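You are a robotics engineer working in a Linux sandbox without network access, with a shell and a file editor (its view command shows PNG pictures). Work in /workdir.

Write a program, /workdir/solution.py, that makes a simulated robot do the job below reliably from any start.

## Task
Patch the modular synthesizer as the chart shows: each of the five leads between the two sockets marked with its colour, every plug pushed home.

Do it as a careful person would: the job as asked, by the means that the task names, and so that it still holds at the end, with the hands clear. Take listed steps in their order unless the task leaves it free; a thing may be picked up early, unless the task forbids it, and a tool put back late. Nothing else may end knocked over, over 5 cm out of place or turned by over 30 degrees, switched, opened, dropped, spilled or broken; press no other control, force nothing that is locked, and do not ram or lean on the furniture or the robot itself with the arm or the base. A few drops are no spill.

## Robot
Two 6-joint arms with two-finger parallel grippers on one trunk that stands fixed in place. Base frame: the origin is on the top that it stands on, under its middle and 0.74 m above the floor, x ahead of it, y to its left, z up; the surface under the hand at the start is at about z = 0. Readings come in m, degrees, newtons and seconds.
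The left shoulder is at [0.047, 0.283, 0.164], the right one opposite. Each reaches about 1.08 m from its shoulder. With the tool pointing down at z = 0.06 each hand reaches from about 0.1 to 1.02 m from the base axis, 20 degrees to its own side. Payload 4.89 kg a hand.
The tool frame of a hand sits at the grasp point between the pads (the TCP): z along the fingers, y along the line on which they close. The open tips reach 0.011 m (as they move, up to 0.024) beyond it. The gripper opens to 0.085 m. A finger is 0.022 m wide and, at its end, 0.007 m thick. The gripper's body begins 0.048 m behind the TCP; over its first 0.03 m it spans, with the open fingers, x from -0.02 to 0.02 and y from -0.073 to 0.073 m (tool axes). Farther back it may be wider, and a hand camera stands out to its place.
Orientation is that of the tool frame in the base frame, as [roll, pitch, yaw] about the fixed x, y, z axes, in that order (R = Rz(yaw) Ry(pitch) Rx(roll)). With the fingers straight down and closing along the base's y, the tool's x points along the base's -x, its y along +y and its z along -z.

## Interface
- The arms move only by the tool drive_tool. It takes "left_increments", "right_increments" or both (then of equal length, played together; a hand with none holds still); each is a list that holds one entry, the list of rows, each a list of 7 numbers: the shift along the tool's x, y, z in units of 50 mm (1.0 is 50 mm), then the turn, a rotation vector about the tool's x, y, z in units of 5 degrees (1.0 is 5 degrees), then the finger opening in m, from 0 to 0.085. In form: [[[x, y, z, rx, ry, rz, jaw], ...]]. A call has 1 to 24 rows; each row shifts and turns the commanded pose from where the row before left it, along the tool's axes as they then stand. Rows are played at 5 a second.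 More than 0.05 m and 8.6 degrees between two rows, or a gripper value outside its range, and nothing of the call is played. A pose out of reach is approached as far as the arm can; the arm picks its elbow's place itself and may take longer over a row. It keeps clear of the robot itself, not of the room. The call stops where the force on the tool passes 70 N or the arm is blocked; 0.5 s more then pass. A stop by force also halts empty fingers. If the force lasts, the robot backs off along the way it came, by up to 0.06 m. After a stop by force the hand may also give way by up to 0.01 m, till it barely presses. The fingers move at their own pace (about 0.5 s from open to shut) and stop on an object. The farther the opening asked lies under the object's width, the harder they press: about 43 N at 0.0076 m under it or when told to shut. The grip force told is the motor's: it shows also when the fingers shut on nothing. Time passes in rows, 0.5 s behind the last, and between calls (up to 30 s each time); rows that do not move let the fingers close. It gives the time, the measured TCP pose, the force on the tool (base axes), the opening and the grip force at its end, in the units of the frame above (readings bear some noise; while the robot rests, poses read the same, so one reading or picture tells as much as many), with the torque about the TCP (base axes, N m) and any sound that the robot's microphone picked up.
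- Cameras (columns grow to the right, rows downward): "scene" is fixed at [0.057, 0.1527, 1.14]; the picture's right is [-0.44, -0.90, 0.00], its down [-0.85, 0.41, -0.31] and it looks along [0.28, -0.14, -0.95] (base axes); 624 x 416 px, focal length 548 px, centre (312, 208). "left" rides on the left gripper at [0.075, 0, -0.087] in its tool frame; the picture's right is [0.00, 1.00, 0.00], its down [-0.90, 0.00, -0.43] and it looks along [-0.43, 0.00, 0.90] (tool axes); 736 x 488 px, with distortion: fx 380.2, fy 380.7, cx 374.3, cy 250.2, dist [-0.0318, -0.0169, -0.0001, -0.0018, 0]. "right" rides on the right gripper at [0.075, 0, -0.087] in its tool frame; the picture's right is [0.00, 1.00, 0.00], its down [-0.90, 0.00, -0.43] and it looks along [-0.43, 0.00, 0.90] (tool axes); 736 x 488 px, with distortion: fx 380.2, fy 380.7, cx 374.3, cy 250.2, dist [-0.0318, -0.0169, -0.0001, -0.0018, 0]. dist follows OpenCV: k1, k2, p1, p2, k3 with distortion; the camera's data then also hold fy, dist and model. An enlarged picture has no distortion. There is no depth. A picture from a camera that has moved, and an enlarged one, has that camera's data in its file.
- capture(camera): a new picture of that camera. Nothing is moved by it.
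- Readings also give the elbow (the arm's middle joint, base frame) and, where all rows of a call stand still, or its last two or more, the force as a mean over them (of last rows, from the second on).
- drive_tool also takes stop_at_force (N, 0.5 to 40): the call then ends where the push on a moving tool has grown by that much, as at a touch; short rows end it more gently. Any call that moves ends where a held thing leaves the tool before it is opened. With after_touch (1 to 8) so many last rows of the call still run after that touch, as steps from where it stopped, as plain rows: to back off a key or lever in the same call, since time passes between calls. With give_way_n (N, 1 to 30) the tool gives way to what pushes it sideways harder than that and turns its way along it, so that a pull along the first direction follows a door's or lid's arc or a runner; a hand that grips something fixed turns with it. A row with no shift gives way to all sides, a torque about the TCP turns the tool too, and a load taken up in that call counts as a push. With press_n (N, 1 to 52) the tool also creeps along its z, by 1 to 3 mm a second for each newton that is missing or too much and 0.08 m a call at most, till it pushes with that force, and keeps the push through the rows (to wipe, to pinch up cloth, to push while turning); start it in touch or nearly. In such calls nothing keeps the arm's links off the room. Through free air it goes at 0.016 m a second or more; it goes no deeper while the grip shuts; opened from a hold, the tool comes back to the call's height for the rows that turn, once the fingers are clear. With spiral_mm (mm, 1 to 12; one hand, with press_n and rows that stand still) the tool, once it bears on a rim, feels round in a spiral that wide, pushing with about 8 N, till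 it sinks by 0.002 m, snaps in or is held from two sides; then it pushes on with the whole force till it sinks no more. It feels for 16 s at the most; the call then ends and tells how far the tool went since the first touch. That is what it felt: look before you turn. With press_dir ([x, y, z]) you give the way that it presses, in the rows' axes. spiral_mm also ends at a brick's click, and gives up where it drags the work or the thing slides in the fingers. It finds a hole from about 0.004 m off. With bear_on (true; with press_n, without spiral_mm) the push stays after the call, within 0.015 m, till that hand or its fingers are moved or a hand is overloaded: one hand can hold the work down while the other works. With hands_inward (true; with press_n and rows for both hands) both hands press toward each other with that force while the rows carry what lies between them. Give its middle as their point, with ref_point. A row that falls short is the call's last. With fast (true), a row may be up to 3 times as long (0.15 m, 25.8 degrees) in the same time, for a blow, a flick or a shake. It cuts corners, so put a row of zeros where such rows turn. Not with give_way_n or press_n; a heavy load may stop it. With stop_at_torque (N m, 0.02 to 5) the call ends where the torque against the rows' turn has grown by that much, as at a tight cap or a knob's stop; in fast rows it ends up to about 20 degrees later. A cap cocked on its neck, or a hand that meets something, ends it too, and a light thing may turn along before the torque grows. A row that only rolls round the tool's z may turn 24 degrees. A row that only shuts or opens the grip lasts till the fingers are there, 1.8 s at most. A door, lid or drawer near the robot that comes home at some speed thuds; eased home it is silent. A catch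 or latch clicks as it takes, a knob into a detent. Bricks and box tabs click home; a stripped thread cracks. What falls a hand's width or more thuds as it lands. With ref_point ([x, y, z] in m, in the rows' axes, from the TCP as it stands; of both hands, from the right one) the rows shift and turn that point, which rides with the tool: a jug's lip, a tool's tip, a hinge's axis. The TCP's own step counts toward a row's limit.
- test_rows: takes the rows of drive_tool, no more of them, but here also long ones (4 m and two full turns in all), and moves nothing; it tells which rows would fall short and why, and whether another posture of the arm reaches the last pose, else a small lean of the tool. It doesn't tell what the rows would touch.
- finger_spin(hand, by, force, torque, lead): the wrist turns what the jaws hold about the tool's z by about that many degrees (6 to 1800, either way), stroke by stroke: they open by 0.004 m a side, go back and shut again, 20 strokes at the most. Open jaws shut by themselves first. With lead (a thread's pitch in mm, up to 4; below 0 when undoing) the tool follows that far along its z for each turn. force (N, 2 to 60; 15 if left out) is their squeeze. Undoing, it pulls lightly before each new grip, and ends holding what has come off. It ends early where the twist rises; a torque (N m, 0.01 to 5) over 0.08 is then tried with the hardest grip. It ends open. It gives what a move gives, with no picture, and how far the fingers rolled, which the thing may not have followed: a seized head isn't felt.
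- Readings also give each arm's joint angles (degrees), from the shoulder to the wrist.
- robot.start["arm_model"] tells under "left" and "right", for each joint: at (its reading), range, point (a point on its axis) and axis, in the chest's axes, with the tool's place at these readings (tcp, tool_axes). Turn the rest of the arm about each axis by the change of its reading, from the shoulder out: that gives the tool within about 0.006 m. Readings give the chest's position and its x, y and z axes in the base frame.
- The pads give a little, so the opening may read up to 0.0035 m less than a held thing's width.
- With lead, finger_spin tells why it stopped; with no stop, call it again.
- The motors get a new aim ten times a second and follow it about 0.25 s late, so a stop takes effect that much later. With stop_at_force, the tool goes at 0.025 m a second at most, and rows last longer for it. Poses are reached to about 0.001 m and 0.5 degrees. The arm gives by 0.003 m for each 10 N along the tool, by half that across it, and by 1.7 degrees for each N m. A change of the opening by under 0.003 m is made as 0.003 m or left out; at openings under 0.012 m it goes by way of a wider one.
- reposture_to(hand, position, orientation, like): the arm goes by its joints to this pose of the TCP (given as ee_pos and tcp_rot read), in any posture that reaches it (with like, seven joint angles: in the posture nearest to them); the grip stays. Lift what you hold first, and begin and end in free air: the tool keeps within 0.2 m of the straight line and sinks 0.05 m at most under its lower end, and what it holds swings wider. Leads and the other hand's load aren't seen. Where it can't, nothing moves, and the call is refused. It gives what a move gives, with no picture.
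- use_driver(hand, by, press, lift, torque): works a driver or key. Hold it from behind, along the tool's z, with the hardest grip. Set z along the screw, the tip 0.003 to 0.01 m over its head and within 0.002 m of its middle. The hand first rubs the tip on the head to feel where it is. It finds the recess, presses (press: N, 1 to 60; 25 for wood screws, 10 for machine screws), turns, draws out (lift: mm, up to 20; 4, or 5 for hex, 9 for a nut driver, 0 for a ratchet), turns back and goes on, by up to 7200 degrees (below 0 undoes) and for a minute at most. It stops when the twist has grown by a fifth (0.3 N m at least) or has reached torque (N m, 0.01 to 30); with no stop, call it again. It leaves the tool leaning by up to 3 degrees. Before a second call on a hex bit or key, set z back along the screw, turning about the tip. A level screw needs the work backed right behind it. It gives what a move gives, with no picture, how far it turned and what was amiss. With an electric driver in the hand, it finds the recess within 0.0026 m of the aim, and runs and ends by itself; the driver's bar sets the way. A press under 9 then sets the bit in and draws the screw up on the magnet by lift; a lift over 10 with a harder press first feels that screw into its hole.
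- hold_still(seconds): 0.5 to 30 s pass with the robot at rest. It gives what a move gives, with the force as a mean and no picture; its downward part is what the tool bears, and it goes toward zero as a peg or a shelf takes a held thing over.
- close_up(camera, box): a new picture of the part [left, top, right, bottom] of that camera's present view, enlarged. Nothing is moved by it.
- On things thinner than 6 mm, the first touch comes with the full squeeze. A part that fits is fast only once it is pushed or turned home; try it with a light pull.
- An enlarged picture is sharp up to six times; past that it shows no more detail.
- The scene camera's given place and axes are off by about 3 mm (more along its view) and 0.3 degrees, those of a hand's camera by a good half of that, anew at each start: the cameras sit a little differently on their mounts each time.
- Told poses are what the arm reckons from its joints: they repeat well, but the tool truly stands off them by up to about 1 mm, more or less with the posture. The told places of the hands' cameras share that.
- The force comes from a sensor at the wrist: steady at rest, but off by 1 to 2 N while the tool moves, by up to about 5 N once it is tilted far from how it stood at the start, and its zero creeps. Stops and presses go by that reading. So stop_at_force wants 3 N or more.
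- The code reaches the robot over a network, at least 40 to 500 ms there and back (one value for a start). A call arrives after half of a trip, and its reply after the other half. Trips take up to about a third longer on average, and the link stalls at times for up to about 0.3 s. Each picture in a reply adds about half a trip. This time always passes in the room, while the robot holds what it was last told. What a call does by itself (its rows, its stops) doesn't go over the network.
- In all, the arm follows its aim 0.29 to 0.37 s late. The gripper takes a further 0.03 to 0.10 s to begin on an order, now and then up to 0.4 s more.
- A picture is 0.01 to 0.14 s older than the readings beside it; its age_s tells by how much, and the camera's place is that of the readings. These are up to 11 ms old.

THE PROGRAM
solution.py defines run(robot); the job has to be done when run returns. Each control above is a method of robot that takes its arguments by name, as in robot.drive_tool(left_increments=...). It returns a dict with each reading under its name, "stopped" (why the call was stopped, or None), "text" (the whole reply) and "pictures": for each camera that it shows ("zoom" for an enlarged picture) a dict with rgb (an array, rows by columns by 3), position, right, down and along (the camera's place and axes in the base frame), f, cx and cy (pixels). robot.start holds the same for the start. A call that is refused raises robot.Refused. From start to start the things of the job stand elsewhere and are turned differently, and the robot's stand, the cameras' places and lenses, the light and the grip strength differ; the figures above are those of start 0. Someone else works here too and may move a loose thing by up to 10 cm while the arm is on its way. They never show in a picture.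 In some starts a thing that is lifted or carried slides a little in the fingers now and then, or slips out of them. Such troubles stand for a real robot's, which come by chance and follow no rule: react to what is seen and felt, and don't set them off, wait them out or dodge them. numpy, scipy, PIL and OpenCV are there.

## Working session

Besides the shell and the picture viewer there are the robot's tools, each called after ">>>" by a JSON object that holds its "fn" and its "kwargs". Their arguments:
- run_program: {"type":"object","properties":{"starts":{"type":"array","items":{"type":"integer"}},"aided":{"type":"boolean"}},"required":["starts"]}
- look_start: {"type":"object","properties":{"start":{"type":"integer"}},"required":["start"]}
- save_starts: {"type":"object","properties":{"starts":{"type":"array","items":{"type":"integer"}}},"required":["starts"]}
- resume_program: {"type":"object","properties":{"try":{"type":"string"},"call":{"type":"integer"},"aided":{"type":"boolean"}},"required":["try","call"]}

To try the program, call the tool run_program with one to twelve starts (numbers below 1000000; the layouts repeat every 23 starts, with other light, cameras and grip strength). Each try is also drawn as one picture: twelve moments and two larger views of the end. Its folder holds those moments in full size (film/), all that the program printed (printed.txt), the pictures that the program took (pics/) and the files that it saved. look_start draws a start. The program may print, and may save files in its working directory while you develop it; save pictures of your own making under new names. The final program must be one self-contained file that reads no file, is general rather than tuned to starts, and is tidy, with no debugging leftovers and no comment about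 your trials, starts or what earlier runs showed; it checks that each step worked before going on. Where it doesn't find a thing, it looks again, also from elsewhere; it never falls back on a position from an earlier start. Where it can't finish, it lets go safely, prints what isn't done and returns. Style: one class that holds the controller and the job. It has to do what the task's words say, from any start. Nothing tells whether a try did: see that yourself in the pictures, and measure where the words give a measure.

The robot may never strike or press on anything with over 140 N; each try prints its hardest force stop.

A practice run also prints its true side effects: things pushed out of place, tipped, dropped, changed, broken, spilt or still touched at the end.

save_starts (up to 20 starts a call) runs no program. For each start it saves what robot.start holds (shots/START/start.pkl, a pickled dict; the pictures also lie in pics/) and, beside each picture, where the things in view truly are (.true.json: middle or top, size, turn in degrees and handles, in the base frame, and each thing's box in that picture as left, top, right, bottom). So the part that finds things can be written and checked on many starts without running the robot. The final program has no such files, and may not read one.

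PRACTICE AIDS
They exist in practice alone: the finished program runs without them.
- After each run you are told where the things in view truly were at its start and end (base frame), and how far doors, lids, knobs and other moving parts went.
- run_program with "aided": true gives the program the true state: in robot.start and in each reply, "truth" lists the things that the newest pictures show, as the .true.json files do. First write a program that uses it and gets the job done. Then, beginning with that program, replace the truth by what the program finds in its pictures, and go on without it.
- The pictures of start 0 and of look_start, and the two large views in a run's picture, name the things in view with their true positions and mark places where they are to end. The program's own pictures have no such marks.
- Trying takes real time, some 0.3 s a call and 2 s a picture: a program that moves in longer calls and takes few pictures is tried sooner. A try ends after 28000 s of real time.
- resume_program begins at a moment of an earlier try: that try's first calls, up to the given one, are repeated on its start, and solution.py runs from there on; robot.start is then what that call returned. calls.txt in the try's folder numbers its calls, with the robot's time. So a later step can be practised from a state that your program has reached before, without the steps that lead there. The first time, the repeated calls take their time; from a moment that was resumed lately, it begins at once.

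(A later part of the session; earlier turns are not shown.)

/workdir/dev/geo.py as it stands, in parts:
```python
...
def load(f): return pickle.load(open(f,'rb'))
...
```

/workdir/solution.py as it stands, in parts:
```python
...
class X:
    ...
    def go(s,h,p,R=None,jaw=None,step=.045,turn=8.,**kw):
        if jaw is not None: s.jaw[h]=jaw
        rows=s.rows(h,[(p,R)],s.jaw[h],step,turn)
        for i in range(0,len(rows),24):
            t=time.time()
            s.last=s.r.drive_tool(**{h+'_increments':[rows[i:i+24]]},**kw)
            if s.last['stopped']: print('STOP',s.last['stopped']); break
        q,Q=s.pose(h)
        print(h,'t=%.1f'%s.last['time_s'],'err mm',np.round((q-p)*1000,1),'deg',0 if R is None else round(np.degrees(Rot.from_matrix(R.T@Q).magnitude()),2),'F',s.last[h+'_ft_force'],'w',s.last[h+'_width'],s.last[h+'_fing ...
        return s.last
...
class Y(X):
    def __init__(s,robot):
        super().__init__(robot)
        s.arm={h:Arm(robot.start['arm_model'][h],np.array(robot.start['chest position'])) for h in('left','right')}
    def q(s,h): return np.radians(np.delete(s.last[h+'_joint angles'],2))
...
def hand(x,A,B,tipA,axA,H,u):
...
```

View /workdir/pics/a.png

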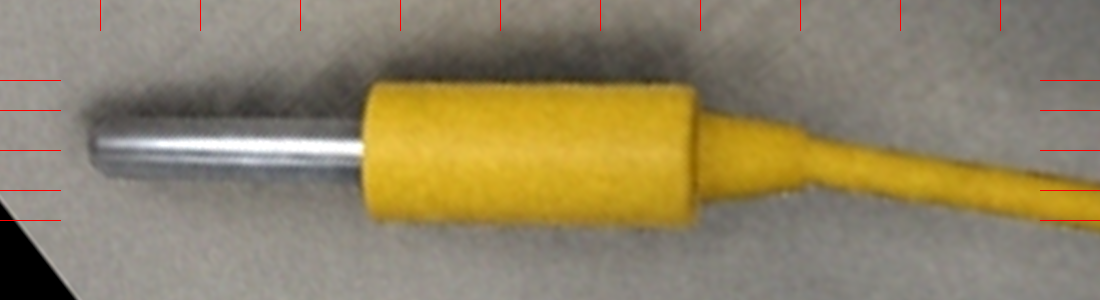

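View /workdir/runs/007_start5/film.png

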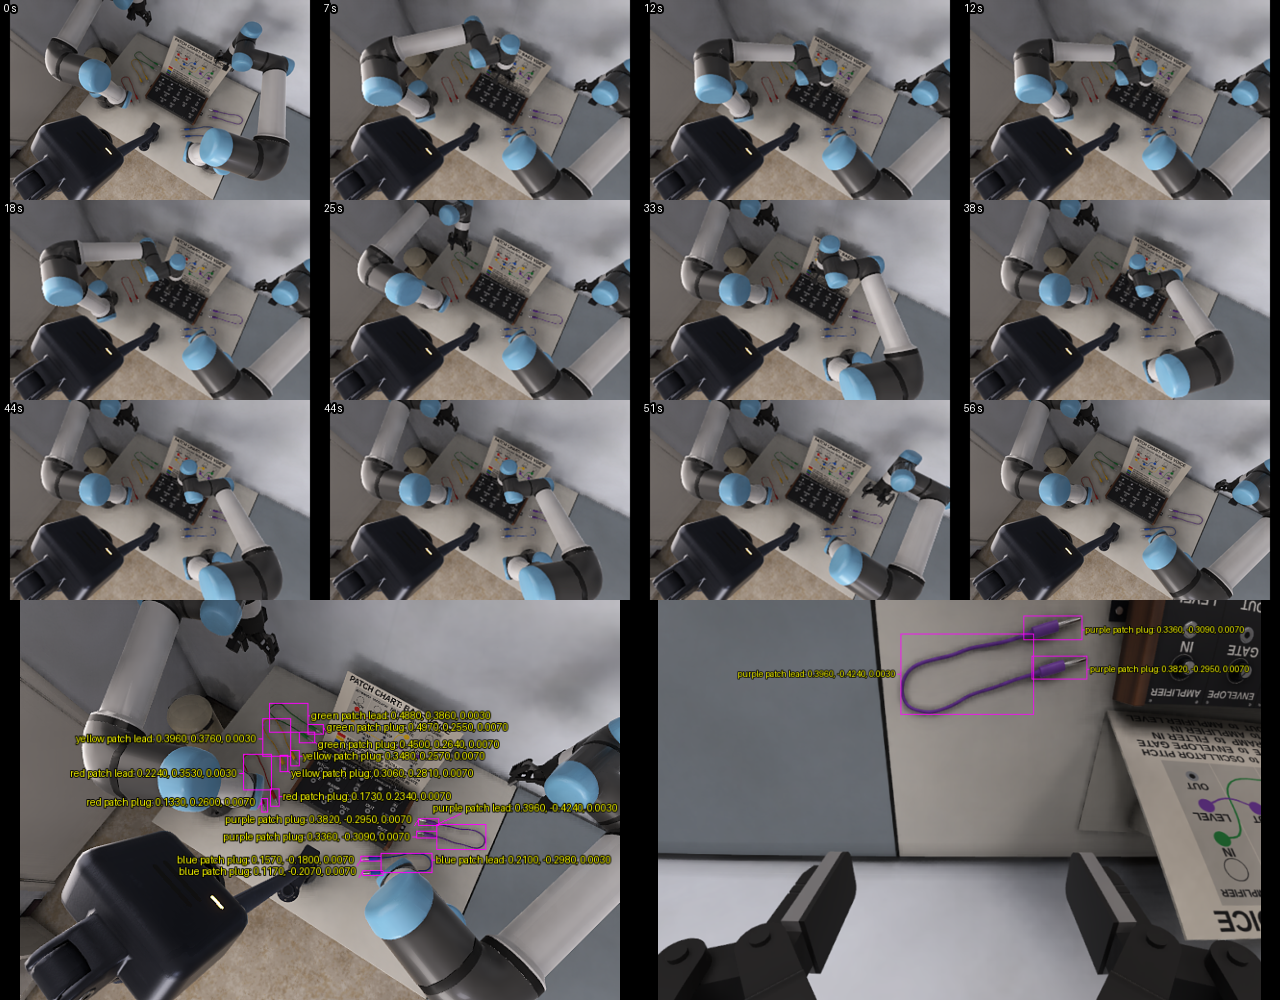

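```bash
mkdir -p /workdir/src; cd /workdir/src
cat > 0_head.py <<'E'
"""Patch a modular synthesizer as its chart shows.

One hand lifts a plug by its pin, the other takes it over by the barrel and pushes it into its socket.
Lengths are in metres, angles in radians and forces in newtons, in the robot's base frame.
"""
import itertools
from types import SimpleNamespace as Record

import cv2
import numpy as np
from scipy.ndimage import gaussian_filter1d, map_coordinates
from scipy.optimize import least_squares
from scipy.spatial.transform import Rotation

AHEAD, LEFT, UP = np.eye(3)
HANDS = ("left", "right")
OTHER = {"left": "right", "right": "left"}
SIDE = {"left": 1, "right": -1}
HUES = {"red": 0, "yellow": 45, "green": 135, "blue": 223, "purple": 267}

# A plug, measured back from the tip of its pin, and its cable.
PIN_END, BARREL_END, PLUG_END = 0.028, 0.060, 0.072
BARREL_MIDDLE = (PIN_END + BARREL_END) / 2
PIN_RADIUS, BARREL_RADIUS = 0.0032, 0.007
CABLE_LENGTH = 0.38

# The synthesizer's case around its sockets, and the chart's stand.
CASE_HEIGHT, KNOB_BEHIND, KNOB_HEIGHT = 0.058, 0.041, 0.018
CASE_FRONT, CASE_BACK, CASE_SIDE = 0.026, 0.085, 0.051
CHART_WIDTH, CHART_HEIGHT = 0.42, 0.265

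# The gripper, in its tool frame.
JAW_OPEN, FINGERTIP = 0.085, 0.0238
CAMERA = np.array([0.075, 0.0, -0.087])


def norm(vectors):
    return np.sqrt(np.sum(np.square(vectors), axis=-1))


def unit(vectors):
    return np.asarray(vectors, float) / np.maximum(norm(vectors), 1e-12)[..., None]


def cross(a, b):
    return np.array([a[1] * b[2] - a[2] * b[1], a[2] * b[0] - a[0] * b[2], a[0] * b[1] - a[1] * b[0]])


def level(vector):
    return np.asarray(vector) * [1, 1, 0]


def heading(angle):
    return np.array([np.cos(angle), np.sin(angle), 0.0])


def spin(axis, angle):
    x, y, z = axis
    skew = np.array([[0, -z, y], [z, 0, -x], [-y, x, 0]])
    return np.eye(3) + np.sin(angle) * skew + (1 - np.cos(angle)) * (skew @ skew)


def turn_about(axis, a, b):
    """The angle about the axis that leads from direction a to direction b."""
    return np.arctan2(axis @ cross(a, b), a @ b - (a @ axis) * (b @ axis))


def angle_between(a, b):
    return np.arccos(np.clip(a @ b, -1, 1))


def turn_between(axes_a, axes_b):
    return np.arccos(np.clip((np.sum(axes_a * axes_b) - 1) / 2, -1, 1))


def frame(z, towards_x):
    """Axes (as columns) with the given z, and x as near to the given direction as can be."""
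    z = unit(z)
    x = unit(towards_x - z * (z @ towards_x))
    return np.column_stack([x, cross(z, x), z])


def beads(a, b, radius, gap):
    """Spheres (x, y, z, radius) that fill a rod from a to b."""
    count = int(np.ceil(norm(np.subtract(b, a)) / gap)) + 1
    return np.column_stack([np.linspace(a, b, count), np.full(count, radius)])


def box_distance(box, points):
    excess = np.abs((points - box.middle) @ box.axes) - box.half
    return norm(np.maximum(excess, 0)) + np.minimum(excess.max(axis=-1), 0)


def box_hides(box, eye, points):
    start, step = (eye - box.middle) @ box.axes, (points - eye) @ box.axes + 1e-12
    a, b = (-box.half - start) / step, (box.half - start) / step
    enter, leave = np.minimum(a, b).max(axis=-1), np.maximum(a, b).min(axis=-1)
    return (enter < leave) & (enter < 1) & (leave > 0)


def segment_distance(a, b, points):
    share = np.clip((points - a) @ (b - a) / max((b - a) @ (b - a), 1e-12), 0, 1)
    return norm(points - a - share[..., None] * (b - a))


def point_on(plug, from_tip):
    return plug.tip - np.multiply.outer(from_tip, plug.axis)


E
cat > 4_pictures.py <<'E'
    # ------------------------------------------------------------------ pictures

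    def snap(self, hand):
        return self.develop(hand, self.robot.capture(camera=hand)["pictures"][hand])

    def develop(self, hand, picture):
        """Turn a picture into a view: free of distortion and colour cast, with what may hide things in it."""
        f, cx, cy = picture["f"], picture["cx"], picture["cy"]
        lens = np.array([[f, 0, cx], [0, f, cy], [0, 0, 1]])
        taken = np.array([[f, 0, cx], [0, picture.get("fy", f), cy], [0, 0, 1]])
        distortion = np.array(picture.get("dist", np.zeros(5)), float)
        rgb = cv2.undistort(np.asarray(picture["rgb"], np.float32), taken, distortion, None, lens)
        if hand not in self.white:
            pixels = cv2.blur(rgb, (5, 5))[::4, ::4].reshape(-1, 3)
            value = pixels.max(axis=1)
            grey = pixels[(pixels.min(axis=1) > 0.6 * value) & (value > np.median(value)) & (value < 250)]
            self.white[hand] = np.median(grey / grey.mean(axis=1, keepdims=True), axis=0).astype(np.float32)
        axes = Rotation.from_matrix(np.array([picture[key] for key in ("right", "down", "along")])).as_matrix()
        view = Record(hand=hand, rgb=cv2.GaussianBlur(rgb / self.white[hand], (0, 0), 0.7), f=f, lens=lens,
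                      centre=np.array([cx, cy]), told=(np.array(picture["position"], float), axes),
                      fingers=[box for side in HANDS for box in self.finger_boxes(side)], tints={})
        self.mount_view(view, self.mount[hand])
        self.dump(view)  #D
        return view

    @staticmethod
    def mount_view(view, mount):
        eye, axes = view.told
        view.eye = eye + mount[:3] @ axes
        view.axes = Rotation.from_rotvec(mount[3:]).as_matrix() @ axes

    @staticmethod
    def project(view, points):
        local = (points - view.eye) @ view.axes.T
        return view.centre + view.f * local[..., :2] / np.maximum(local[..., 2:], 1e-3)

    @staticmethod
    def rays(view, pixels):
        return unit((np.asarray(pixels) - view.centre) / view.f @ view.axes[:2] + view.axes[2])

    def on_plane(self, view, pixels, point, normal=UP):
        rays = self.rays(view, pixels)
        return view.eye + rays * ((point - view.eye) @ normal / (rays @ normal))[..., None]

    def triangulate(self, sightings):
        """The point nearest to the rays of (view, pixel) pairs, and how far the worst ray misses it."""
        rays = [(view.eye, self.rays(view, pixel)) for view, pixel in sightings]
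        across = [np.eye(3) - np.outer(ray, ray) for _, ray in rays]
        point = np.linalg.solve(sum(across) + 1e-9 * np.eye(3), sum(m @ eye for m, (eye, _) in zip(across, rays)))
        return point, max(norm(m @ (point - eye)) for m, (eye, _) in zip(across, rays))

    @staticmethod
    def sample(image, pixels):
        return map_coordinates(image, [pixels[..., 1], pixels[..., 0]], order=1, cval=0.0)

    def visible(self, view, points):
        pixels = self.project(view, points)
        seen = np.all((pixels > 3) & (pixels < np.array(view.rgb.shape[1::-1]) - 4), axis=-1)
        for box in view.fingers + ([self.case] if self.case else []):
            seen &= ~box_hides(box, view.eye, points)
        return seen

    @staticmethod
    def tint(view, colour):
        """How strongly each pixel shows the colour, and the mask of the pixels that have it."""
        if colour not in view.tints:
            red, green, blue = cv2.split(view.rgb)
            a, b, hue = red - (green + blue) / 2, (green - blue) * 0.866, np.radians(HUES[colour])
            along, across = a * np.cos(hue) + b * np.sin(hue), b * np.cos(hue) - a * np.sin(hue)
            strength = np.maximum(along - 1.5 * np.abs(across), 0).astype(np.float32)
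            mask = strength > 0.3 * np.maximum(np.maximum(red, green), blue) + 4
            view.tints[colour] = Record(strength=strength, mask=mask.astype(np.float32))
        return view.tints[colour]

    def blobs(self, view, colour, thickness):
        """Patches of a colour that are thicker than so many pixels (a number, or one for each pixel)."""
        mask = cv2.morphologyEx(self.tint(view, colour).mask.astype(np.uint8), cv2.MORPH_CLOSE, np.ones((3, 3)))
        depth = cv2.distanceTransform(mask, cv2.DIST_L2, cv2.DIST_MASK_PRECISE)
        count, labels = cv2.connectedComponents((2 * depth - 1 > thickness).astype(np.uint8))
        found = []
        for label in range(1, count):
            rows, columns = np.nonzero(labels == label)
            radius = depth[rows, columns].max()
            pixels = np.column_stack([columns, rows])
            middle = np.average(pixels, axis=0, weights=depth[rows, columns] ** 2)
            found.append(Record(pixel=middle, radius=radius, reach=norm(pixels - middle).max()))
        return found

    # ------------------------------------------------------------------ finding the synthesizer and the chart

    def find_rings(self, view, height):
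        """Pixels of the sockets in a view: bright rings round a dark hole, on a dark panel."""
        step, corner, size = 0.001, np.array([0.0, -0.5, height]), (750, 1000)
        to_view = view.lens @ view.axes @ np.column_stack([step * AHEAD, step * LEFT, corner - view.eye])
        plan = cv2.warpPerspective(view.rgb.min(axis=2), to_view, size, flags=cv2.INTER_LINEAR | cv2.WARP_INVERSE_MAP,
                                   borderValue=255)

        def around(radius):
            shifts = [np.round(radius / step * heading(angle)[:2]).astype(int) for angle in np.arange(12) * np.pi / 6]
            return np.sort([np.roll(plan, shift, axis=(0, 1)) for shift in shifts], axis=0)

        ring, outside = around(0.006)[2], around(0.0108)[9]
        score = cv2.blur((ring - np.maximum(outside, cv2.blur(plan, (3, 3)))) / (ring + 20), (3, 3))
        rows, columns = np.nonzero((score == cv2.dilate(score, np.ones((21, 21)))) & (score > 0.15))
        offsets = np.stack(np.meshgrid(*[np.arange(-5, 5.1, 0.25)] * 2), axis=-1).reshape(-1, 2)
        offsets = offsets[norm(offsets) < 4.6]
        holes = []
        for middle in np.column_stack([columns, rows]).astype(float):
            for _ in range(5):
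                grey = self.sample(plan, middle + offsets)
                dark = np.clip(np.percentile(grey, 55) - grey, 0, None) + 1e-6
                middle = middle + dark @ offsets / dark.sum()
            holes.append(corner + step * np.append(middle, 0))
        return self.project(view, np.reshape(holes, (-1, 3)))

    def measure_panel(self, views):
        """Fit the sockets, and the cameras' true places on their mounts, to the rings that the views agree on."""
        tracks = []
        for view in views:
            for pixel in self.find_rings(view, CASE_HEIGHT):
                point = self.on_plane(view, pixel, CASE_HEIGHT * UP)
                near = [track for track in tracks if norm(track.point - point) < 0.015]
                if not near:
                    tracks.append(Record(point=point, sightings=[]))
                (near or tracks[-1:])[0].sightings.append((view, pixel))
        tracks = [track for track in tracks if len(track.sightings) >= max(2, len(views) // 3)]
        tracks = [track for track in tracks if self.triangulate(track.sightings)[1] < 0.008]
        if len(tracks) < 2 * len(HUES):
            return False

        def unpack(values):
            points = np.column_stack([values[13:].reshape(-1, 2), np.full(len(tracks), values[12])])
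            return {"left": values[:6], "right": values[6:12]}, points

        def misfit(values):
            mounts, points = unpack(values)
            for view in views:
                self.mount_view(view, mounts[view.hand])
            errors = [(self.project(view, point) - pixel) / 0.7
                      for track, point in zip(tracks, points) for view, pixel in track.sightings]
            return np.concatenate(errors + [values[:12] / np.tile([0.002] * 3 + [0.004] * 3, 2)])

        first = np.concatenate([np.zeros(12), [CASE_HEIGHT]] + [track.point[:2] for track in tracks])
        fit = least_squares(misfit, first, loss="soft_l1", x_scale=0.001)
        self.log("panel", len(tracks), "rms", np.sqrt(np.mean(misfit(fit.x) ** 2)) * 0.7, fit.x[:13] * 1000)  #D
        self.mount, self.sockets = unpack(fit.x)
        steps = np.array([b - a for a, b in itertools.combinations(self.sockets, 2)])
        angles = np.arctan2(steps[:, 1], steps[:, 0])
        trial = np.radians(np.arange(-30, 30, 0.1))
        yaw = trial[np.argmax(np.exp(20 * (np.cos(4 * (angles - trial[:, None])) - 1)) @ norm(steps))]
        axes = spin(UP, yaw)
        local = self.sockets @ axes
        low = local.min(axis=0) * [1, 1, 0] - [CASE_FRONT, CASE_SIDE, 0]
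        high = local.max(axis=0) * [1, 1, 0] + [CASE_BACK, CASE_SIDE, CASE_HEIGHT]
        self.case = Record(middle=axes @ (low + high) / 2, axes=axes, half=(high - low) / 2)
        last_row = self.sockets[local[:, 0] > local[:, 0].max() - 0.01]
        self.knobs = level(last_row) + axes[:, 0] * KNOB_BEHIND + CASE_HEIGHT * UP
        return True

    def read_chart(self, views):
        """Find the chart's coloured dots in two views and lay their pattern over the sockets."""
        dots = []
        for colour in HUES:
            rounds = [[blob for blob in self.blobs(view, colour, 7) if blob.reach < blob.radius - 2] for view in views]
            for a, b in itertools.product(*rounds):
                point, miss = self.triangulate([(views[0], a.pixel), (views[1], b.pixel)])
                if miss < 0.002 and 0.03 < point[2] < CHART_HEIGHT and point[0] > self.case.middle[0]:
                    dots.append((colour, point))
        points = np.reshape([point for _, point in dots], (-1, 3))
        self.log("dots", len(dots))  #D
        if len(dots) < 2 * len(HUES):
            return False
        planes = [(a, unit(cross(b - a, c - a))) for a, b, c in itertools.combinations(points, 3)
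                  if norm(cross(b - a, c - a)) > 0.002]
        planes = [(a, normal) for a, normal in planes if abs(normal[1]) < 0.6]
        if not planes:
            return False
        on_sheet = max((np.abs((points - a) @ normal) < 0.004 for a, normal in planes), key=np.sum)
        colours, points = [colour for (colour, _), keep in zip(dots, on_sheet) if keep], points[on_sheet]
        if any(colours.count(colour) != 2 for colour in HUES):
            return False
        origin = points.mean(axis=0)
        normal = np.linalg.svd(points - origin)[2][2]
        sheet = frame(normal * -np.sign(normal[0]), UP)
        drawn = (points - origin) @ sheet[:, :2]
        real = ((self.sockets - self.case.middle) @ self.case.axes)[:, :2]

        best = None
        for scale in itertools.product(np.arange(0.5, 1.6, 0.05), repeat=2):
            for anchor in real:
                nearest = norm(((drawn - drawn[0]) / scale + anchor)[:, None] - real).argmin(axis=1)
                if len(set(nearest)) < len(drawn) or (best and np.array_equal(nearest, best.nearest)):
                    continue
                plane = np.column_stack([real, np.ones(len(real))])
                mapping = np.linalg.lstsq(plane[nearest], drawn, rcond=None)[0]
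                if norm(plane[nearest] @ mapping - drawn).max() > 0.005 or np.abs(mapping[[0, 1], [1, 0]]).max() > 0.1:
                    continue
                spare = origin + np.delete(plane, nearest, axis=0) @ mapping @ sheet[:, :2].T
                grey = views[0].rgb.mean(axis=2)
                hole, paper = (self.sample(grey, self.project(views[0], spare + shift * sheet[:, 1]))
                               for shift in (0, 0.012))
                marked = np.sum(hole < 0.75 * paper)
                if not best or marked > best.marked:
                    best = Record(nearest=nearest, marked=marked, middle=origin + sheet[:, 1] * mapping[2, 1])
        if not best:
            return False
        self.patch = {colour: [int(i) for i, name in zip(best.nearest, colours) if name == colour] for colour in HUES}
        foot = best.middle - sheet[:, 0] * best.middle[2] / sheet[2, 0]
        half = np.array([CHART_HEIGHT / sheet[2, 0] / 2, CHART_WIDTH / 2, 0.1])
        self.chart = Record(middle=foot + sheet @ (half * [1, 0, -1]), axes=sheet, half=half)
        self.wall = (foot + sheet[:, 0] * 2 * half[0])[0] + 0.02
        return True

    # ------------------------------------------------------------------ finding plugs

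    def outline(self, view, plug):
        """Points on the edge of a plug's barrel and tail as the view sees it, and directions out of that edge."""
        towards = view.eye - point_on(plug, BARREL_MIDDLE)
        near = unit(towards - plug.axis * (towards @ plug.axis))
        across = cross(plug.axis, near)
        points, outward = [], []
        stations = [(s, BARREL_RADIUS) for s in np.linspace(PIN_END + 0.003, BARREL_END - 0.003, 6)]
        if abs(unit(towards) @ plug.axis) < 0.75:
            stations += [(BARREL_END + 0.006, 0.0039), (BARREL_END + 0.009, 0.0035)]
        for side in (across, -across):
            for station, radius in stations:
                points.append(point_on(plug, station) + radius * side)
                outward.append(side)
            for station, sign in ((PIN_END, 1), (BARREL_END, -1)):
                rim = point_on(plug, station)
                facing = unit(view.eye - rim) @ plug.axis * sign
                bulge = -near if facing > 0 else near
                angles = (52, 62) if sign < 0 else (35, 45, 55) if facing > 0 else (8, 24, 40)
                for angle in np.radians(angles):
                    radial = np.cos(angle) * bulge + np.sin(angle) * side
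                    tangent = cross(plug.axis, radial)
                    normal = unit(cross(tangent, view.eye - rim))
                    points.append(rim + BARREL_RADIUS * radial)
                    outward.append(normal * np.sign(normal @ (radial + sign * plug.axis)))
        return np.array(points), np.array(outward)

    def edges(self, view, colour, plug, search):
        """Where the colour really ends near a plug's outline: (points, pixel normals, pixels), and the share found."""
        points, outward = self.outline(view, plug)
        seen = self.visible(view, points) & self.visible(view, points + 0.001 * outward)
        points, outward = points[seen], outward[seen]
        pixels = self.project(view, points)
        normals = unit(self.project(view, points + 0.0005 * outward) - pixels)
        reach = max(search * view.f / norm(view.eye - plug.tip), 2.0) + 1
        offsets = np.arange(-reach, reach + 0.01, 0.25)
        probes = pixels[:, None] + offsets[:, None] * normals[:, None]
        tint = self.tint(view, colour)
        strength = self.sample(tint.strength, probes)
        fall = -gaussian_filter1d(strength, 2, axis=1, order=1, mode="nearest") * 4
        fall *= self.sample(tint.mask, probes - 2 * normals[:, None]) > 0.5
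        peak, each = np.argmax(fall, axis=1), np.arange(len(points))
        good = fall[each, peak] > 0.1 * strength.max(axis=1) + 1.5
        good &= (peak > 1) & (peak < len(offsets) - 2)
        good &= self.sample(tint.mask, probes[each, peak] + 3 * normals) < 0.5
        return points[good], normals[good], probes[each, peak][good], len(points)

    def fit_plug(self, views, colour, plug, spread=(0.01, 0.01, 0.01, 0.5), axes=np.eye(3), search=0.005):
        """Move a guessed plug till its outline lies on the edges in the views.

        The spread tells how far off the guess may be, along the given axes and in angle.
        """
        guess, pivot = plug, point_on(plug, BARREL_MIDDLE)
        leans = frame(guess.axis, np.eye(3)[np.argmin(np.abs(guess.axis))])[:, :2]
        prior = np.array([*spread, spread[-1]])

        def placed(values):
            axis = unit(guess.axis + leans @ values[3:])
            return Record(tip=pivot + axes @ values[:3] + axis * BARREL_MIDDLE, axis=axis)

        values = np.zeros(5)
        for reach in (search, search, search / 2, 0.0015, 0.001):
            plug = placed(values)
            found = [self.edges(view, colour, plug, reach) for view in views]
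            if sum(len(edge[0]) for edge in found) < 6:
                return None
            body = frame(plug.axis, leans[:, 0])

            def errors(trial):
                moved = placed(trial)
                turn = body @ frame(moved.axis, leans[:, 0]).T
                return np.concatenate([
                    np.sum((self.project(view, (points - plug.tip) @ turn + moved.tip) - pixels) * normals, axis=1)
                    for view, (points, normals, pixels, _) in zip(views, found)])

            for _ in range(4):
                error = errors(values)
                slope = np.column_stack([(errors(values + step) - error) / 1e-5 for step in 1e-5 * np.eye(5)])
                weight = 2 / (1 + (error / (reach * 800)) ** 2)
                values = values - np.linalg.solve(slope.T * weight @ slope + np.diag(prior ** -2.0),
                                                  slope.T @ (weight * error) + values / prior ** 2)
        plug = placed(values)
        close = np.split(np.abs(errors(values)) < 1.5, np.cumsum([len(edge[0]) for edge in found])[:-1])
        plug.support = [int(part.sum()) for part in close]
        plug.match = min((part.sum() + 1) / (edge[3] + 1) for part, edge in zip(close, found))
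        return plug

    def likeness(self, views, colour, middle, axes):
        """For each axis, how much the views look like a plug with this barrel middle that points that way."""
        score = np.zeros(len(axes))
        for view in views:
            mask = self.tint(view, colour).mask
            across = unit(np.cross(axes, view.eye - middle))
            for stations, sideways, weight in (((0.031, 0.037, 0.051, 0.057), (-0.0045, 0, 0.0045), 1.0),
                                               ((0.032, 0.044, 0.056), (-0.010, 0.010), -0.5),
                                               ((0.065, 0.070, 0.076), (0,), 0.4),
                                               ((0.068,), (-0.007, 0.007), -0.2),
                                               ((0.008, 0.014, 0.020), (0,), -0.4)):
                points = np.array([middle + (BARREL_MIDDLE - station) * axes + offset * across
                                   for station in stations for offset in sideways])
                shown = np.where(self.visible(view, points), self.sample(mask, self.project(view, points)), 0.5)
                score += weight * shown.mean(axis=0)
        return score / len(views)

    def find_plugs(self, views, colour):
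        """The plugs of a colour that two views both show, the most certain first."""
        patches = []
        for view in views:
            rows, columns = np.indices(view.rgb.shape[:2])
            sink = ((columns - view.centre[0]) * view.axes[0, 2] + (rows - view.centre[1]) * view.axes[1, 2]
                    + view.f * view.axes[2, 2])
            per_metre = np.maximum(-sink, 0.3 * view.f) / max(view.eye[2] - 0.02, 0.05)
            patches.append(self.blobs(view, colour, 0.008 * per_metre))
        index = np.arange(600) + 0.5
        rise = 1 - index / 300
        directions = np.column_stack([np.sqrt(1 - rise ** 2) * wave(2.39996 * index) for wave in (np.cos, np.sin)]
                                     + [rise])
        plugs = []
        for a, b in itertools.product(*patches):
            middle, miss = self.triangulate([(views[0], a.pixel), (views[1], b.pixel)])
            sizes = [blob.radius * ((middle - view.eye) @ view.axes[2]) / view.f for blob, view in zip((a, b), views)]
            if miss > 0.006 or not -0.03 < middle[2] < 0.4 or min(sizes) < 0.004 or max(sizes) > 0.012:
                continue
            if self.chart and box_distance(self.chart, middle) < 0.003:
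                continue
            score = self.likeness(views, colour, middle, directions) - 0.05 * np.abs(rise)
            axis = directions[np.argmax(score)]
            plug = self.fit_plug(views, colour, Record(tip=middle + axis * BARREL_MIDDLE, axis=axis))
            if not plug:
                continue
            middle = point_on(plug, BARREL_MIDDLE)
            plug.score, reverse = self.likeness(views, colour, middle, np.array([plug.axis, -plug.axis]))
            self.log("  cand", colour, middle * 1000, plug.axis, plug.score, reverse, plug.match, plug.support)  #D
            if plug.match > 0.4 and plug.score > max(0.75, reverse) and middle[2] > 0 and min(plug.support) > 5:
                plugs.append(plug)
        distinct = []
        for plug in sorted(plugs, key=lambda plug: -plug.score - plug.match):
            middle = point_on(plug, BARREL_MIDDLE)
            if all(norm(self.project(view, middle) - self.project(view, point_on(other, BARREL_MIDDLE))) > 6
                   for other in distinct for view in views):
                distinct.append(plug)
        return distinct

E
cat > 2_arms.py <<'E'
    # ------------------------------------------------------------------ the arms' geometry

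    @staticmethod
    def build_arm(model, chest):
        used = [0, 1, 3, 4, 5, 6]
        arm = Record(at=np.radians(model["at"])[used], limits=np.radians(model["range"])[used],
                     points=np.array(model["point"])[used] + chest, axes=unit(np.array(model["axis"])[used]),
                     tcp=np.array(model["tcp"]) + chest,
                     tool=Rotation.from_matrix(np.array(model["tool_axes"]).T).as_matrix())
        root, shoulder, elbow, forearm_end = arm.points[:4]
        hinge = arm.axes[1]
        arm.hand_length = (arm.tcp - arm.points[4]) @ arm.tool[:, 2]
        wrist = arm.tcp - arm.hand_length * arm.tool[:, 2]
        arm.offset = (wrist - root) @ hinge
        arm.knuckle = (wrist - forearm_end) @ arm.axes[4]
        arm.upper, arm.fore = (link - hinge * (link @ hinge) for link in (elbow - shoulder, forearm_end - elbow))
        out, bend = hinge * np.sign(arm.offset), wrist - arm.knuckle * arm.axes[4]
        base = level(root) + shoulder[2] * UP
        arm.links = [beads(base - 0.13 * UP, base + 0.02 * UP, 0.078, 0.05),
                     np.vstack([beads(base + 0.05 * out, base + 0.158 * out, 0.066, 0.04),
                                beads(base + 0.138 * out, elbow + 0.131 * out, 0.06, 0.05)]),
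                     np.vstack([beads(elbow + 0.02 * out, elbow + 0.14 * out, 0.064, 0.05),
                                beads(elbow, forearm_end, 0.05, 0.045)]),
                     beads(forearm_end - 0.02 * out, bend, 0.05, 0.04),
                     beads(bend - 0.015 * unit(wrist - bend), wrist, 0.05, 0.04)]
        return arm

    def chain(self, hand, joints):
        """How each link is turned and shifted from where the arm's model has it."""
        arm = self.arms[hand]
        turn, shift, links = np.eye(3), np.zeros(3), []
        for axis, point, angle in zip(arm.axes, arm.points, joints - arm.at):
            step = spin(axis, angle)
            shift = shift + turn @ (point - step @ point)
            turn = turn @ step
            links.append((turn, shift))
        return links

    def posture(self, hand, place, axes):
        """The arm's state for a pose of the tool, with the elbow up as it starts; None if there is none."""
        arm = self.arms[hand]
        hinge = arm.axes[1]
        wrist = place - arm.hand_length * axes[:, 2] - arm.points[0]
        reach = wrist[0] ** 2 + wrist[1] ** 2 - arm.offset ** 2
        if reach < 0.06 ** 2:
            return None
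        pan = turn_about(arm.axes[0], np.sqrt(reach) * cross(hinge, UP) + arm.offset * hinge, wrist)
        back = spin(arm.axes[0], -pan)
        tool = back @ axes
        if abs(hinge @ tool[:, 2]) > 0.93:
            return None
        knuckle = unit(cross(hinge, tool[:, 2])) * np.sign(cross(hinge, arm.tool[:, 2]) @ arm.axes[4])
        end = arm.points[0] + back @ wrist - knuckle * arm.knuckle - arm.points[1]
        end -= hinge * (end @ hinge)
        upper, fore = norm(arm.upper), norm(arm.fore)
        cosine = (end @ end - upper ** 2 - fore ** 2) / (2 * upper * fore)
        if not -0.93 < cosine < 0.96:
            return None
        elbow = np.arccos(cosine) - turn_about(hinge, arm.upper, arm.fore)
        lift = turn_about(hinge, arm.upper + spin(hinge, elbow) @ arm.fore, end)
        pitch = turn_about(hinge, arm.axes[4], knuckle)
        tool = spin(hinge, -pitch) @ tool
        yaw = turn_about(arm.axes[4], arm.tool[:, 2], tool[:, 2])
        roll = turn_about(arm.axes[5], arm.tool[:, 0], spin(arm.axes[4], -yaw) @ tool[:, 0])
        joints = arm.at + [pan, lift, elbow, (pitch - lift - elbow) * np.sign(arm.axes[3] @ hinge), yaw, roll]
        middle = arm.limits.mean(axis=1)
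        joints = (joints - middle + np.pi) % (2 * np.pi) - np.pi + middle
        if np.any(joints < arm.limits[:, 0] + 0.04) or np.any(joints > arm.limits[:, 1] - 0.04):
            return None
        return Record(hand=hand, place=np.asarray(place, float), axes=axes, joints=joints)

    def state(self, hand):
        return Record(hand=hand, place=np.array(self.reply[hand + "_ee_pos"], float),
                      axes=Rotation.from_euler("xyz", self.reply[hand + "_tcp_rot"], degrees=True).as_matrix(),
                      joints=np.radians(np.delete(self.reply[hand + "_joint angles"], 2)))

    def width(self, hand):
        return self.reply[hand + "_width"]

    def force(self, hand):
        return np.array(self.reply[hand + "_ft_force"], float)

    @staticmethod
    def finger_root(width):
        """Where a finger is hinged to its linkage at an opening: y and z in the tool frame."""
        y = 0.0075 + width / 2
        return y, np.sqrt(0.0575 ** 2 - (y - 0.0132) ** 2) - 0.0776

    def finger_boxes(self, hand):
        state, width = self.state(hand), self.width(hand)
        y, z = self.finger_root(width)
        parts = [((0, sign * (width / 2 + 0.0045), z + 0.026), (0.011, 0.004, 0.019)) for sign in (1, -1)]
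        parts += [((0, sign * (y + 0.008), z + 0.004), (0.014, 0.012, 0.016)) for sign in (1, -1)]
        parts += [((0, sign * (y / 2 + 0.036), z / 2 - 0.037), (0.016, 0.034 - y / 2, 0.03)) for sign in (1, -1)]
        parts += [((0, 0, -0.16), (0.036, 0.04, 0.09))]
        return [Record(middle=state.place + state.axes @ middle, axes=state.axes, half=np.array(half))
                for middle, half in parts]

    def hand_spheres(self, width):
        """Spheres that fill a hand with its camera, in the tool frame."""
        width = round(width, 3)
        if width not in self.shapes:
            y, z = self.finger_root(width)
            crank = 0.8 * (1 - width / JAW_OPEN) - 0.13
            knuckle = np.array([0, 0.0306 + 0.0318 * np.cos(crank), 0.0318 * np.sin(crank) - 0.0836])
            parts = [beads((0, y + 0.013, z - 0.005), knuckle, 0.015, 0.018)]
            for x in (-1, 1):
                pad = (0.0065 * x, width / 2 + 0.004)
                parts += [beads((*pad, z + 0.040), (*pad, z + 0.010), 0.0045, 0.008),
                          beads((0.0105 * x, width / 2, z + 0.044), (0.0105 * x, width / 2 + 0.007, z + 0.044), 0, 1),
                          beads((0.004 * x, y + 0.002, z + 0.014), (0.004 * x, y + 0.006, z), 0.010, 0.02),
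                          beads((0.011 * x, y, z - 0.002), (0.011 * x, 0.013, -0.07), 0.009, 0.02)]
            finger = np.vstack(parts)
            self.shapes[width] = np.vstack([finger, finger * [1, -1, 1, 1],
                                            beads((0, 0, -0.098), (0, 0, -0.262), 0.046, 0.033),
                                            beads(CAMERA + [0.003, 0, -0.008], (0.05, 0, -0.125), 0.024, 0.025)])
        return self.shapes[width]

    def spheres(self, state, width=None):
        """An arm as spheres in the room: those of its links, and those of its hand."""
        if not hasattr(state, "links"):
            state.links = [np.column_stack([link[:, :3] @ turn.T + shift, link[:, 3]])
                           for link, (turn, shift) in zip(self.arms[state.hand].links,
                                                          self.chain(state.hand, state.joints))]
        shape = self.hand_spheres(self.width(state.hand) if width is None else width)
        return state.links, np.column_stack([shape[:, :3] @ state.axes.T + state.place, shape[:, 3]])

E
cat > ../dev/build.py <<'E'
"""build.py [final] [extra.py]: join src/*.py into solution.py; lines ending in #D are dropped for the final."""
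import sys,glob,re,os
os.chdir('/workdir')
final='final' in sys.argv
text=''.join(open(f).read() for f in sorted(glob.glob('src/*.py')))
if final: text=''.join(l for l in text.splitlines(True) if not l.rstrip().endswith('#D'))
else:
    text+=open('dev/trace.py').read()
    for f in sys.argv[1:]:
        if f.endswith('.py'): text+=open(f).read()
open('solution.py' if 'off' not in sys.argv else 'dev/sol.py','w').write(text)
compile(text,'s','exec')
E
cat > 1_init.py <<'E'
class Patcher:
    """The controller of the two arms, and the job."""

    def __init__(self, robot):
        self.robot, self.reply = robot, robot.start
        chest = np.array(robot.start["chest position"], float)
        self.arms = {hand: self.build_arm(robot.start["arm_model"][hand], chest) for hand in HANDS}
        self.jaw = {hand: JAW_OPEN for hand in HANDS}
        self.mount = {hand: np.zeros(6) for hand in HANDS}
        self.white, self.shapes = {}, {}
        self.case = self.chart = self.sockets = self.knobs = self.patch = None
        self.wall = np.inf

E
cat > ../dev/trace.py <<'E'


# ---- development only
import pickle as _pickle, time as _time
np.set_printoptions(precision=2, suppress=True, linewidth=200)
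_LOG = None
def _log(self, *a):
    global _LOG
    if _LOG is None: _LOG = open('log.txt', 'w')
    _LOG.write('%6.1f ' % self.reply['time_s'] + ' '.join('%.3f' % v if isinstance(v, (float, np.floating)) else str(v) for v in a) + '\n'); _LOG.flush()
Patcher.log = _log
Patcher.dump = lambda self, view: None
E
cd ../dev; python3 build.py off; cat > off.py <<'E'
import pickle,json,numpy as np,cv2,time
from types import SimpleNamespace as R
import sol
from sol import *
sol.Patcher.log=lambda self,*a: print(' '.join('%.3f' % v if isinstance(v, (float, np.floating)) else str(v) for v in a))
def mk(s): return Patcher(R(start=pickle.load(open(f'/workdir/shots/{s}/start.pkl','rb'))))
def vw(P,hand,f):
    p=pickle.load(open(f,'rb')); P.reply=p['state']; return P.develop(hand,p)
def truth(s): return json.load(open(f'/workdir/shots/{s}/pics/000_scene.true.json'))['things']
E
cat > t1.py <<'E'
from off import *
for s in [1,3,5,8,9,11]:
    P=mk(s); t=time.time()
    V={(h,n):vw(P,h,f'../runs/007_start{s}/{h}_{n}.pkl') for h in HANDS for n in('v1','v2','v3','v4','chart','s1')}
    print(s,[len(P.find_rings(v,.058)) for v in V.values()])
    ok=P.measure_panel([v for k,v in V.items() if k[1][0]=='v'])
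    print(ok,time.time()-t,P.case.middle*1000,P.case.half*1000,np.degrees(np.arctan2(P.case.axes[1,0],P.case.axes[0,0])))
    for v in V.values(): P.mount_view(v,P.mount[v.hand])
    pickle.dump((P.mount,P.sockets,P.case,P.knobs),open(f'cal{s}.pkl','wb'))
    if s==1: print(((P.sockets-P.case.middle)@P.case.axes*1000).T)
E
python3 t1.py
```

```text
1 [14, 13, 8, 13, 0, 7, 13, 8, 11, 13, 0, 8]
panel 13 rms 0.977 [ 0.91 -1.36  0.81  0.22 -0.75 -1.69  2.93  0.02 -2.32  6.04 -0.2   1.65 60.39]
True 3.9214420318603516 [366.47 -15.04  29.  ] [105.31 198.5   29.  ] 4.2632564145606006e-13
[[ -79.31  -29.53   20.31  -29.54   20.29  -79.28  -29.53   20.28  -79.3   -29.55   20.25  -29.63   20.25]
 [-147.32 -147.34 -147.5   -73.69  -73.75    0.06    0.03    0.03   73.71   73.73   73.72  147.49  147.5 ]
 [  31.39   31.39   31.39   31.39   31.39   31.39   31.39   31.39   31.39   31.39   31.39   31.39   31.39]]
3 [14, 11, 8, 13, 0, 8, 13, 8, 11, 13, 0, 7]
panel 13 rms 0.710 [-0.87 -0.96 -0.97 -1.27 -0.84 -1.7   1.33 -0.79 -1.56  1.12 -0.09  0.8  60.07]
True 3.523247480392456 [367.34 -14.46  29.  ] [105.48 198.84  29.  ] 0.10000000000042775
5 [13, 11, 8, 13, 0, 8, 13, 8, 11, 13, 0, 8]
panel 13 rms 0.934 [ 0.89 -1.68  1.08  4.06  1.5  -1.99  1.03 -0.86 -0.93 -1.74 -0.12  2.27 60.01]
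True 3.39430570602417 [315.71 -14.68  29.  ] [105.45 198.86  29.  ] -0.0999999999995751
8 [13, 11, 8, 13, 0, 7, 16, 8, 11, 13, 0, 9]
panel 13 rms 0.775 [ 0.99  0.34 -4.57  0.45  3.53 -0.14 -1.36  0.36  4.18  0.91 -5.85 -0.76 60.1 ]
True 3.685591697692871 [366.53 -14.09  29.  ] [105.51 198.86  29.  ] 4.2632564145606006e-13
9 [14, 11, 8, 14, 0, 7, 13, 8, 11, 13, 0, 7]
panel 14 rms 0.409 [ 1.36  0.29 -1.36  3.56  0.61  1.48  0.63  0.65  2.15  1.16 -2.14  1.47 60.06]
True 3.365421772003174 [367.47 -14.64  29.  ] [105.61 199.24  29.  ] 4.2632564145606006e-13
11 [15, 8, 10, 13, 0, 12, 15, 10, 8, 13, 0, 5]
panel 14 rms 0.608 [ 0.9   1.11 -3.22  4.15 -2.4   1.98  0.48  1.23  2.94 -5.64 -1.19 -0.3  60.99]
True 3.2448647022247314 [366.62  34.67  29.  ] [105.61 199.2   29.  ] 0.20000000000042914
```

```bash
cd /workdir/dev; cat > t1.py <<'E'
from off import *
for s in [1,5,9,11]:
    P=mk(s); t=time.time()
    V={(h,n):vw(P,h,f'../runs/007_start{s}/{h}_{n}.pkl') for h in HANDS for n in('v1','v2','v3','v4')}
    ok=P.measure_panel(list(V.values()))
    for v in V.values(): P.mount_view(v,P.mount[v.hand])
    print(((P.sockets-P.case.middle)@P.case.axes*1000).T[:2].round(0))
    for k,v in V.items():
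        px=P.find_rings(v,.058); pr=P.project(v,P.sockets)
        d=norm(px[:,None]-pr); print(k,d.min(1).round(1))
E
python3 t1.py
```

```text
panel 13 rms 0.977 [ 0.91 -1.36  0.81  0.22 -0.75 -1.69  2.93  0.02 -2.32  6.04 -0.2   1.65 60.39]
[[ -79.  -30.   20.  -30.   20.  -79.  -30.   20.  -79.  -30.   20.  -30.   20.]
 [-147. -147. -147.  -74.  -74.    0.    0.    0.   74.   74.   74.  147.  147.]]
('left', 'v1') [0.1 0.3 0.1 0.1 0.1 0.2 0.1 0.1 0.1 0.2 0.2 0.2 0.2]
('left', 'v2') [1.2 1.2 1.3 1.7 1.6 1.8 2.1 1.9 2.1 2.2 2.2]
('left', 'v3') [2.7 2.4 2.1 2.1 2.4 2.2 2.3 2. ]
('left', 'v4') [ 0.4  0.5  0.5  0.6  0.6  0.6  0.6  0.7 34.   0.8  0.8  0.7  0.9  0.9]
('right', 'v1') [0.1 0.2 0.1 0.1 0.1 0.3 0.2 0.1 0.4 0.3 0.1 0.3 0.3]
('right', 'v2') [2.6 2.7 2.8 2.5 2.3 2.3 2.1 2.2]
('right', 'v3') [1.7 1.7 1.4 1.5 1.4 1.9 1.8 1.7 2.5 2.6 2.6]
('right', 'v4') [0.4 0.5 0.6 0.7 0.7 0.7 0.7 0.8 0.8 0.8 0.8 0.8 0.8]
panel 13 rms 0.934 [ 0.89 -1.68  1.08  4.06  1.5  -1.99  1.03 -0.86 -0.93 -1.74 -0.12  2.27 60.01]
[[ -79.  -30.   20.  -30.   20.   20.  -79.  -29.  -79.  -29.   20.  -29.   20.]
 [-148. -148. -148.  -74.  -74.   -0.   -0.   -0.   74.   74.   74.  148.  148.]]
('left', 'v1') [0.2 0.3 0.1 0.1 0.2 0.1 0.1 0.3 0.3 0.3 0.4 0.6 0.5]
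('left', 'v2') [1.2 1.  1.  1.1 0.9 1.2 1.3 1.3 1.3 1.4 1.7]
('left', 'v3') [1.5 1.9 2.3 1.6 1.9 1.7 1.5 1.6]
('left', 'v4') [0.7 0.7 0.8 0.7 0.9 0.3 0.7 0.9 0.5 0.6 0.9 0.8 1.1]
('right', 'v1') [0.  0.1 0.2 0.1 0.  0.2 0.3 0.2 0.4 0.4 0.3 0.4 0.5]
('right', 'v2') [2.9 3.3 3.6 2.5 3.  3.1 2.9 2.5]
('right', 'v3') [1.2 1.2 1.3 1.6 1.4 1.5 1.7 1.8 2.6 1.7 2. ]
('right', 'v4') [0.8 1.  1.1 0.9 1.  0.4 0.7 1.1 1.1 0.2 0.6 1.1 0.9]
panel 14 rms 0.409 [ 1.36  0.29 -1.36  3.56  0.61  1.48  0.63  0.65  2.15  1.16 -2.14  1.47 60.06]
[[ -80.  -29.   21.  -61.  -29.   21.  -30.   21.  -80.  -30.   21.  -80.  -30.   21.]
 [-148. -148. -148. -137.  -74.  -74.    0.    0.    0.   74.   74.   74.  148.  148.]]
('left', 'v1') [0.1 0.  0.3 0.1 0.1 0.2 0.  0.  0.2 0.1 0.1 0.1 0.1]
('left', 'v2') [0.6 0.6 0.6 0.8 0.9 1.1 1.1 1.  1.3 1.3 1.2]
('left', 'v3') [ 0.2  0.1  0.1 37.5  0.3  0.2  0.1  0.3  0.4]
('left', 'v4') [ 0.4  0.5  0.5  0.2  0.5  0.5 34.2  0.6  0.6  0.6  0.8  0.7  0.5  0.7  0.6]
('right', 'v1') [ 0.1  0.1  0.1  0.   0.2 23.4  0.1  0.1  0.   0.1  0.1  0.1  0.3  0.3]
('right', 'v2') [0.3 0.4 0.3 0.2 0.4 0.4 0.3 0.3]
('right', 'v3') [0.4 0.5 0.3 0.5 0.7 1.  0.9 1.  0.9 0.7 0.9]
('right', 'v4') [0.5 0.5 0.5 0.7 0.7 1.  0.9 0.8 1.  0.9 0.9 0.7 0.7]
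panel 14 rms 0.608 [ 0.9   1.11 -3.22  4.15 -2.4   1.98  0.48  1.23  2.94 -5.64 -1.19 -0.3  60.99]
[[ -80.  -30.   21.  -30.   21.  -80.  -30.   21.  -61.  -80.  -30.   20.  -30.   20.]
 [-148. -148. -148.  -74.  -74.    0.    0.    0.   11.   74.   74.   74.  148.  148.]]
('left', 'v1') [ 0.1  0.   0.1  0.   0.  22.4  0.   0.1  0.   0.1  0.1  0.1 20.2  0.3  0.2]
('left', 'v2') [0.6 0.6 0.6 0.6 0.5 0.7 0.7 0.7]
('left', 'v3') [2.2 2.2 1.9 1.7 1.6 1.7 1.2 1.1 0.9 0.8 0.6]
('left', 'v4') [0.8 1.  1.1 0.8 1.  0.7 0.7 0.7 0.5 0.4 0.3 0.1 0.3]
('right', 'v1') [ 0.2  0.1  0.1 26.5  0.1  0.1  0.2  0.1  0.1  0.1  0.1  0.2  0.   0.2  0.1]
('right', 'v2') [2.  1.9 1.6 1.5 1.6 1.2 1.2 1.2 0.8 0.9]
('right', 'v3') [1.3 1.2 0.9 0.9 0.9 1.4 1.3 1.3]
('right', 'v4') [0.3 0.5 0.5 0.4 0.4 0.3 0.3 0.3 0.2 0.2 0.2 0.3 0.5]
```

```bash
cd /workdir/dev; cat > t2.py <<'E'
from off import *
for s in [1,5,9]:
    P=mk(s)
    for h in HANDS:
        for n in('v1','v2','v3','v4'):
            p=pickle.load(open(f'../runs/007_start{s}/{h}_{n}.pkl','rb')); P.reply=p['state']; st=P.state(h)
            print(s,h,n,p['age_s'],(st.axes.T@(p['position']-st.place)*1000).round(1),(st.axes.T@p['right']*57.3).round(2)[[0,2]],st.place*1000)
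for s in [1,5,9,11]:
    P=mk(s)
    V={(h,n):vw(P,h,f'../runs/007_start{s}/{h}_{n}.pkl') for h in HANDS for n in('v1','v2','v3','v4')}
    P.measure_panel(list(V.values()))
    for h in HANDS:
        obs=[]
        for k,v in V.items():
            if k[0]!=h: continue
            P.mount_view(v,P.mount[h]); px=P.find_rings(v,.058); d=norm(px[:,None]-P.project(v,P.sockets)); g=d.min(1)<5
            obs.append((v,px[g],P.sockets[d.argmin(1)[g]]))
        def f(x):
            out=[]
            for v,px,X in obs:
                P.mount_view(v,x[:6]); out.append((P.project(v,X+x[6:9])-px).ravel())
            return np.concatenate(out)
        r=least_squares(f,np.zeros(9),x_scale=.001); print(s,h,r.x*1000,np.sqrt(np.mean(r.fun**2)))
E
python3 t2.py
```

```text
1 left v1 0.035 [ 74.    0.5 -86.8] [0.1  0.05] [329.5  -0.2 329.8]
1 left v2 0.041 [ 75.7   0.8 -86.7] [0.07 0.09] [321.1 -30.5 199.6]
1 left v3 0.043 [ 74.4  -1.2 -86.6] [ 0.13 -0.06] [319.2  30.  199.1]
1 left v4 0.038 [ 73.9   0.8 -87.4] [0.07 0.08] [410.9   0.4 189.7]
1 right v1 0.041 [ 75.1  -0.6 -87.4] [ 0.1  -0.02] [329.1   0.7 329.7]
1 right v2 0.046 [ 75.7  -0.2 -87.4] [ 0.12 -0.14] [320.9  29.5 198.9]
1 right v3 0.018 [ 74.5   0.3 -87.4] [0.11 0.09] [319.8 -30.2 198.9]
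1 right v4 0.023 [ 75.   -0.7 -87.8] [0.09 0.05] [410.9   0.5 189.4]
5 left v1 0.038 [ 76.2   0.  -86.7] [0.07 0.02] [330.4  -0.3 330.5]
5 left v2 0.047 [ 75.2  -1.3 -87. ] [0.01 0.05] [320.4 -29.9 199. ]
5 left v3 0.044 [ 75.    1.2 -86.7] [ 0.01 -0.07] [319.6  29.5 199. ]
5 left v4 0.023 [ 76.2  -0.  -86.4] [ 0.1  -0.04] [410.7   0.4 189.5]
5 right v1 0.031 [ 75.4   0.3 -87.5] [ 0.06 -0.04] [330.1   0.5 329.5]
5 right v2 0.037 [ 74.9  -0.6 -87.7] [ 0.02 -0.07] [321.1  31.1 198.9]
5 right v3 0.027 [ 74.9  -0.  -87.8] [0.01 0.03] [319.9 -30.4 199.3]
5 right v4 0.026 [ 75.3   0.3 -87.3] [-0.01  0.01] [410.7   0.1 189.1]
9 left v1 0.024 [ 73.9   1.  -86.7] [-0.03  0.07] [329.3   0.2 329.2]
9 left v2 0.05 [ 74.8   0.9 -86.9] [ 0.03 -0.04] [320.8 -30.4 198.9]
9 left v3 0.04 [ 74.7  -0.7 -86.7] [-0.1   0.03] [319.5  29.3 199.8]
9 left v4 0.046 [ 73.7   0.2 -86.9] [ 0.11 -0.02] [410.6   0.6 188.9]
9 right v1 0.053 [ 74.8  -0.6 -87.6] [ 0.03 -0.08] [330.2  -0.4 329.4]
9 right v2 0.03 [ 75.5  -0.2 -87.6] [-0.09  0.04] [319.6  29.7 200. ]
9 right v3 0.027 [ 74.9  -0.2 -87.7] [ 0.07 -0.05] [320.5 -30.4 200.1]
9 right v4 0.033 [ 74.4  -0.3 -86.9] [ 0.09 -0.01] [410.    0.8 189.7]
panel 13 rms 0.977 [ 0.91 -1.36  0.81  0.22 -0.75 -1.69  2.93  0.02 -2.32  6.04 -0.2   1.65 60.39]
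1 left [ 1.33 -1.4   0.61  2.51 -1.16 -0.99  0.95  0.51  0.07] 0.11047308055171656
1 right [ 2.42 -0.06 -2.35  4.24  0.12  1.05 -0.98 -0.58  0.1 ] 0.09754626632069002
panel 13 rms 0.934 [ 0.89 -1.68  1.08  4.06  1.5  -1.99  1.03 -0.86 -0.93 -1.74 -0.12  2.27 60.01]
5 left [ 0.18 -1.2   0.83  0.89 -0.62 -3.25 -0.92  0.08 -0.2 ] 0.09454071553824075
5 right [ 2.36 -1.78 -1.49  4.6   3.55  4.47  1.43 -0.08  1.06] 0.21874507851277242
panel 14 rms 0.409 [ 1.36  0.29 -1.36  3.56  0.61  1.48  0.63  0.65  2.15  1.16 -2.14  1.47 60.06]
9 left [ 1.08  0.51 -0.06  1.5  -1.03  1.69  0.03  0.32 -1.33] 0.09347881064959321
9 right [ 0.95  0.47  0.97  3.22 -0.43  1.24 -0.01 -0.29  1.3 ] 0.15931107709247874
panel 14 rms 0.608 [ 0.9   1.11 -3.22  4.15 -2.4   1.98  0.48  1.23  2.94 -5.64 -1.19 -0.3  60.99]
11 left [ 1.01  1.7  -1.51 -0.1  -0.79  2.42 -0.4  -0.65 -1.36] 0.15335573175181277
11 right [ 0.06  0.89  1.79 -2.87 -3.97 -0.74  0.27  0.7   0.95] 0.17883928748161862
```

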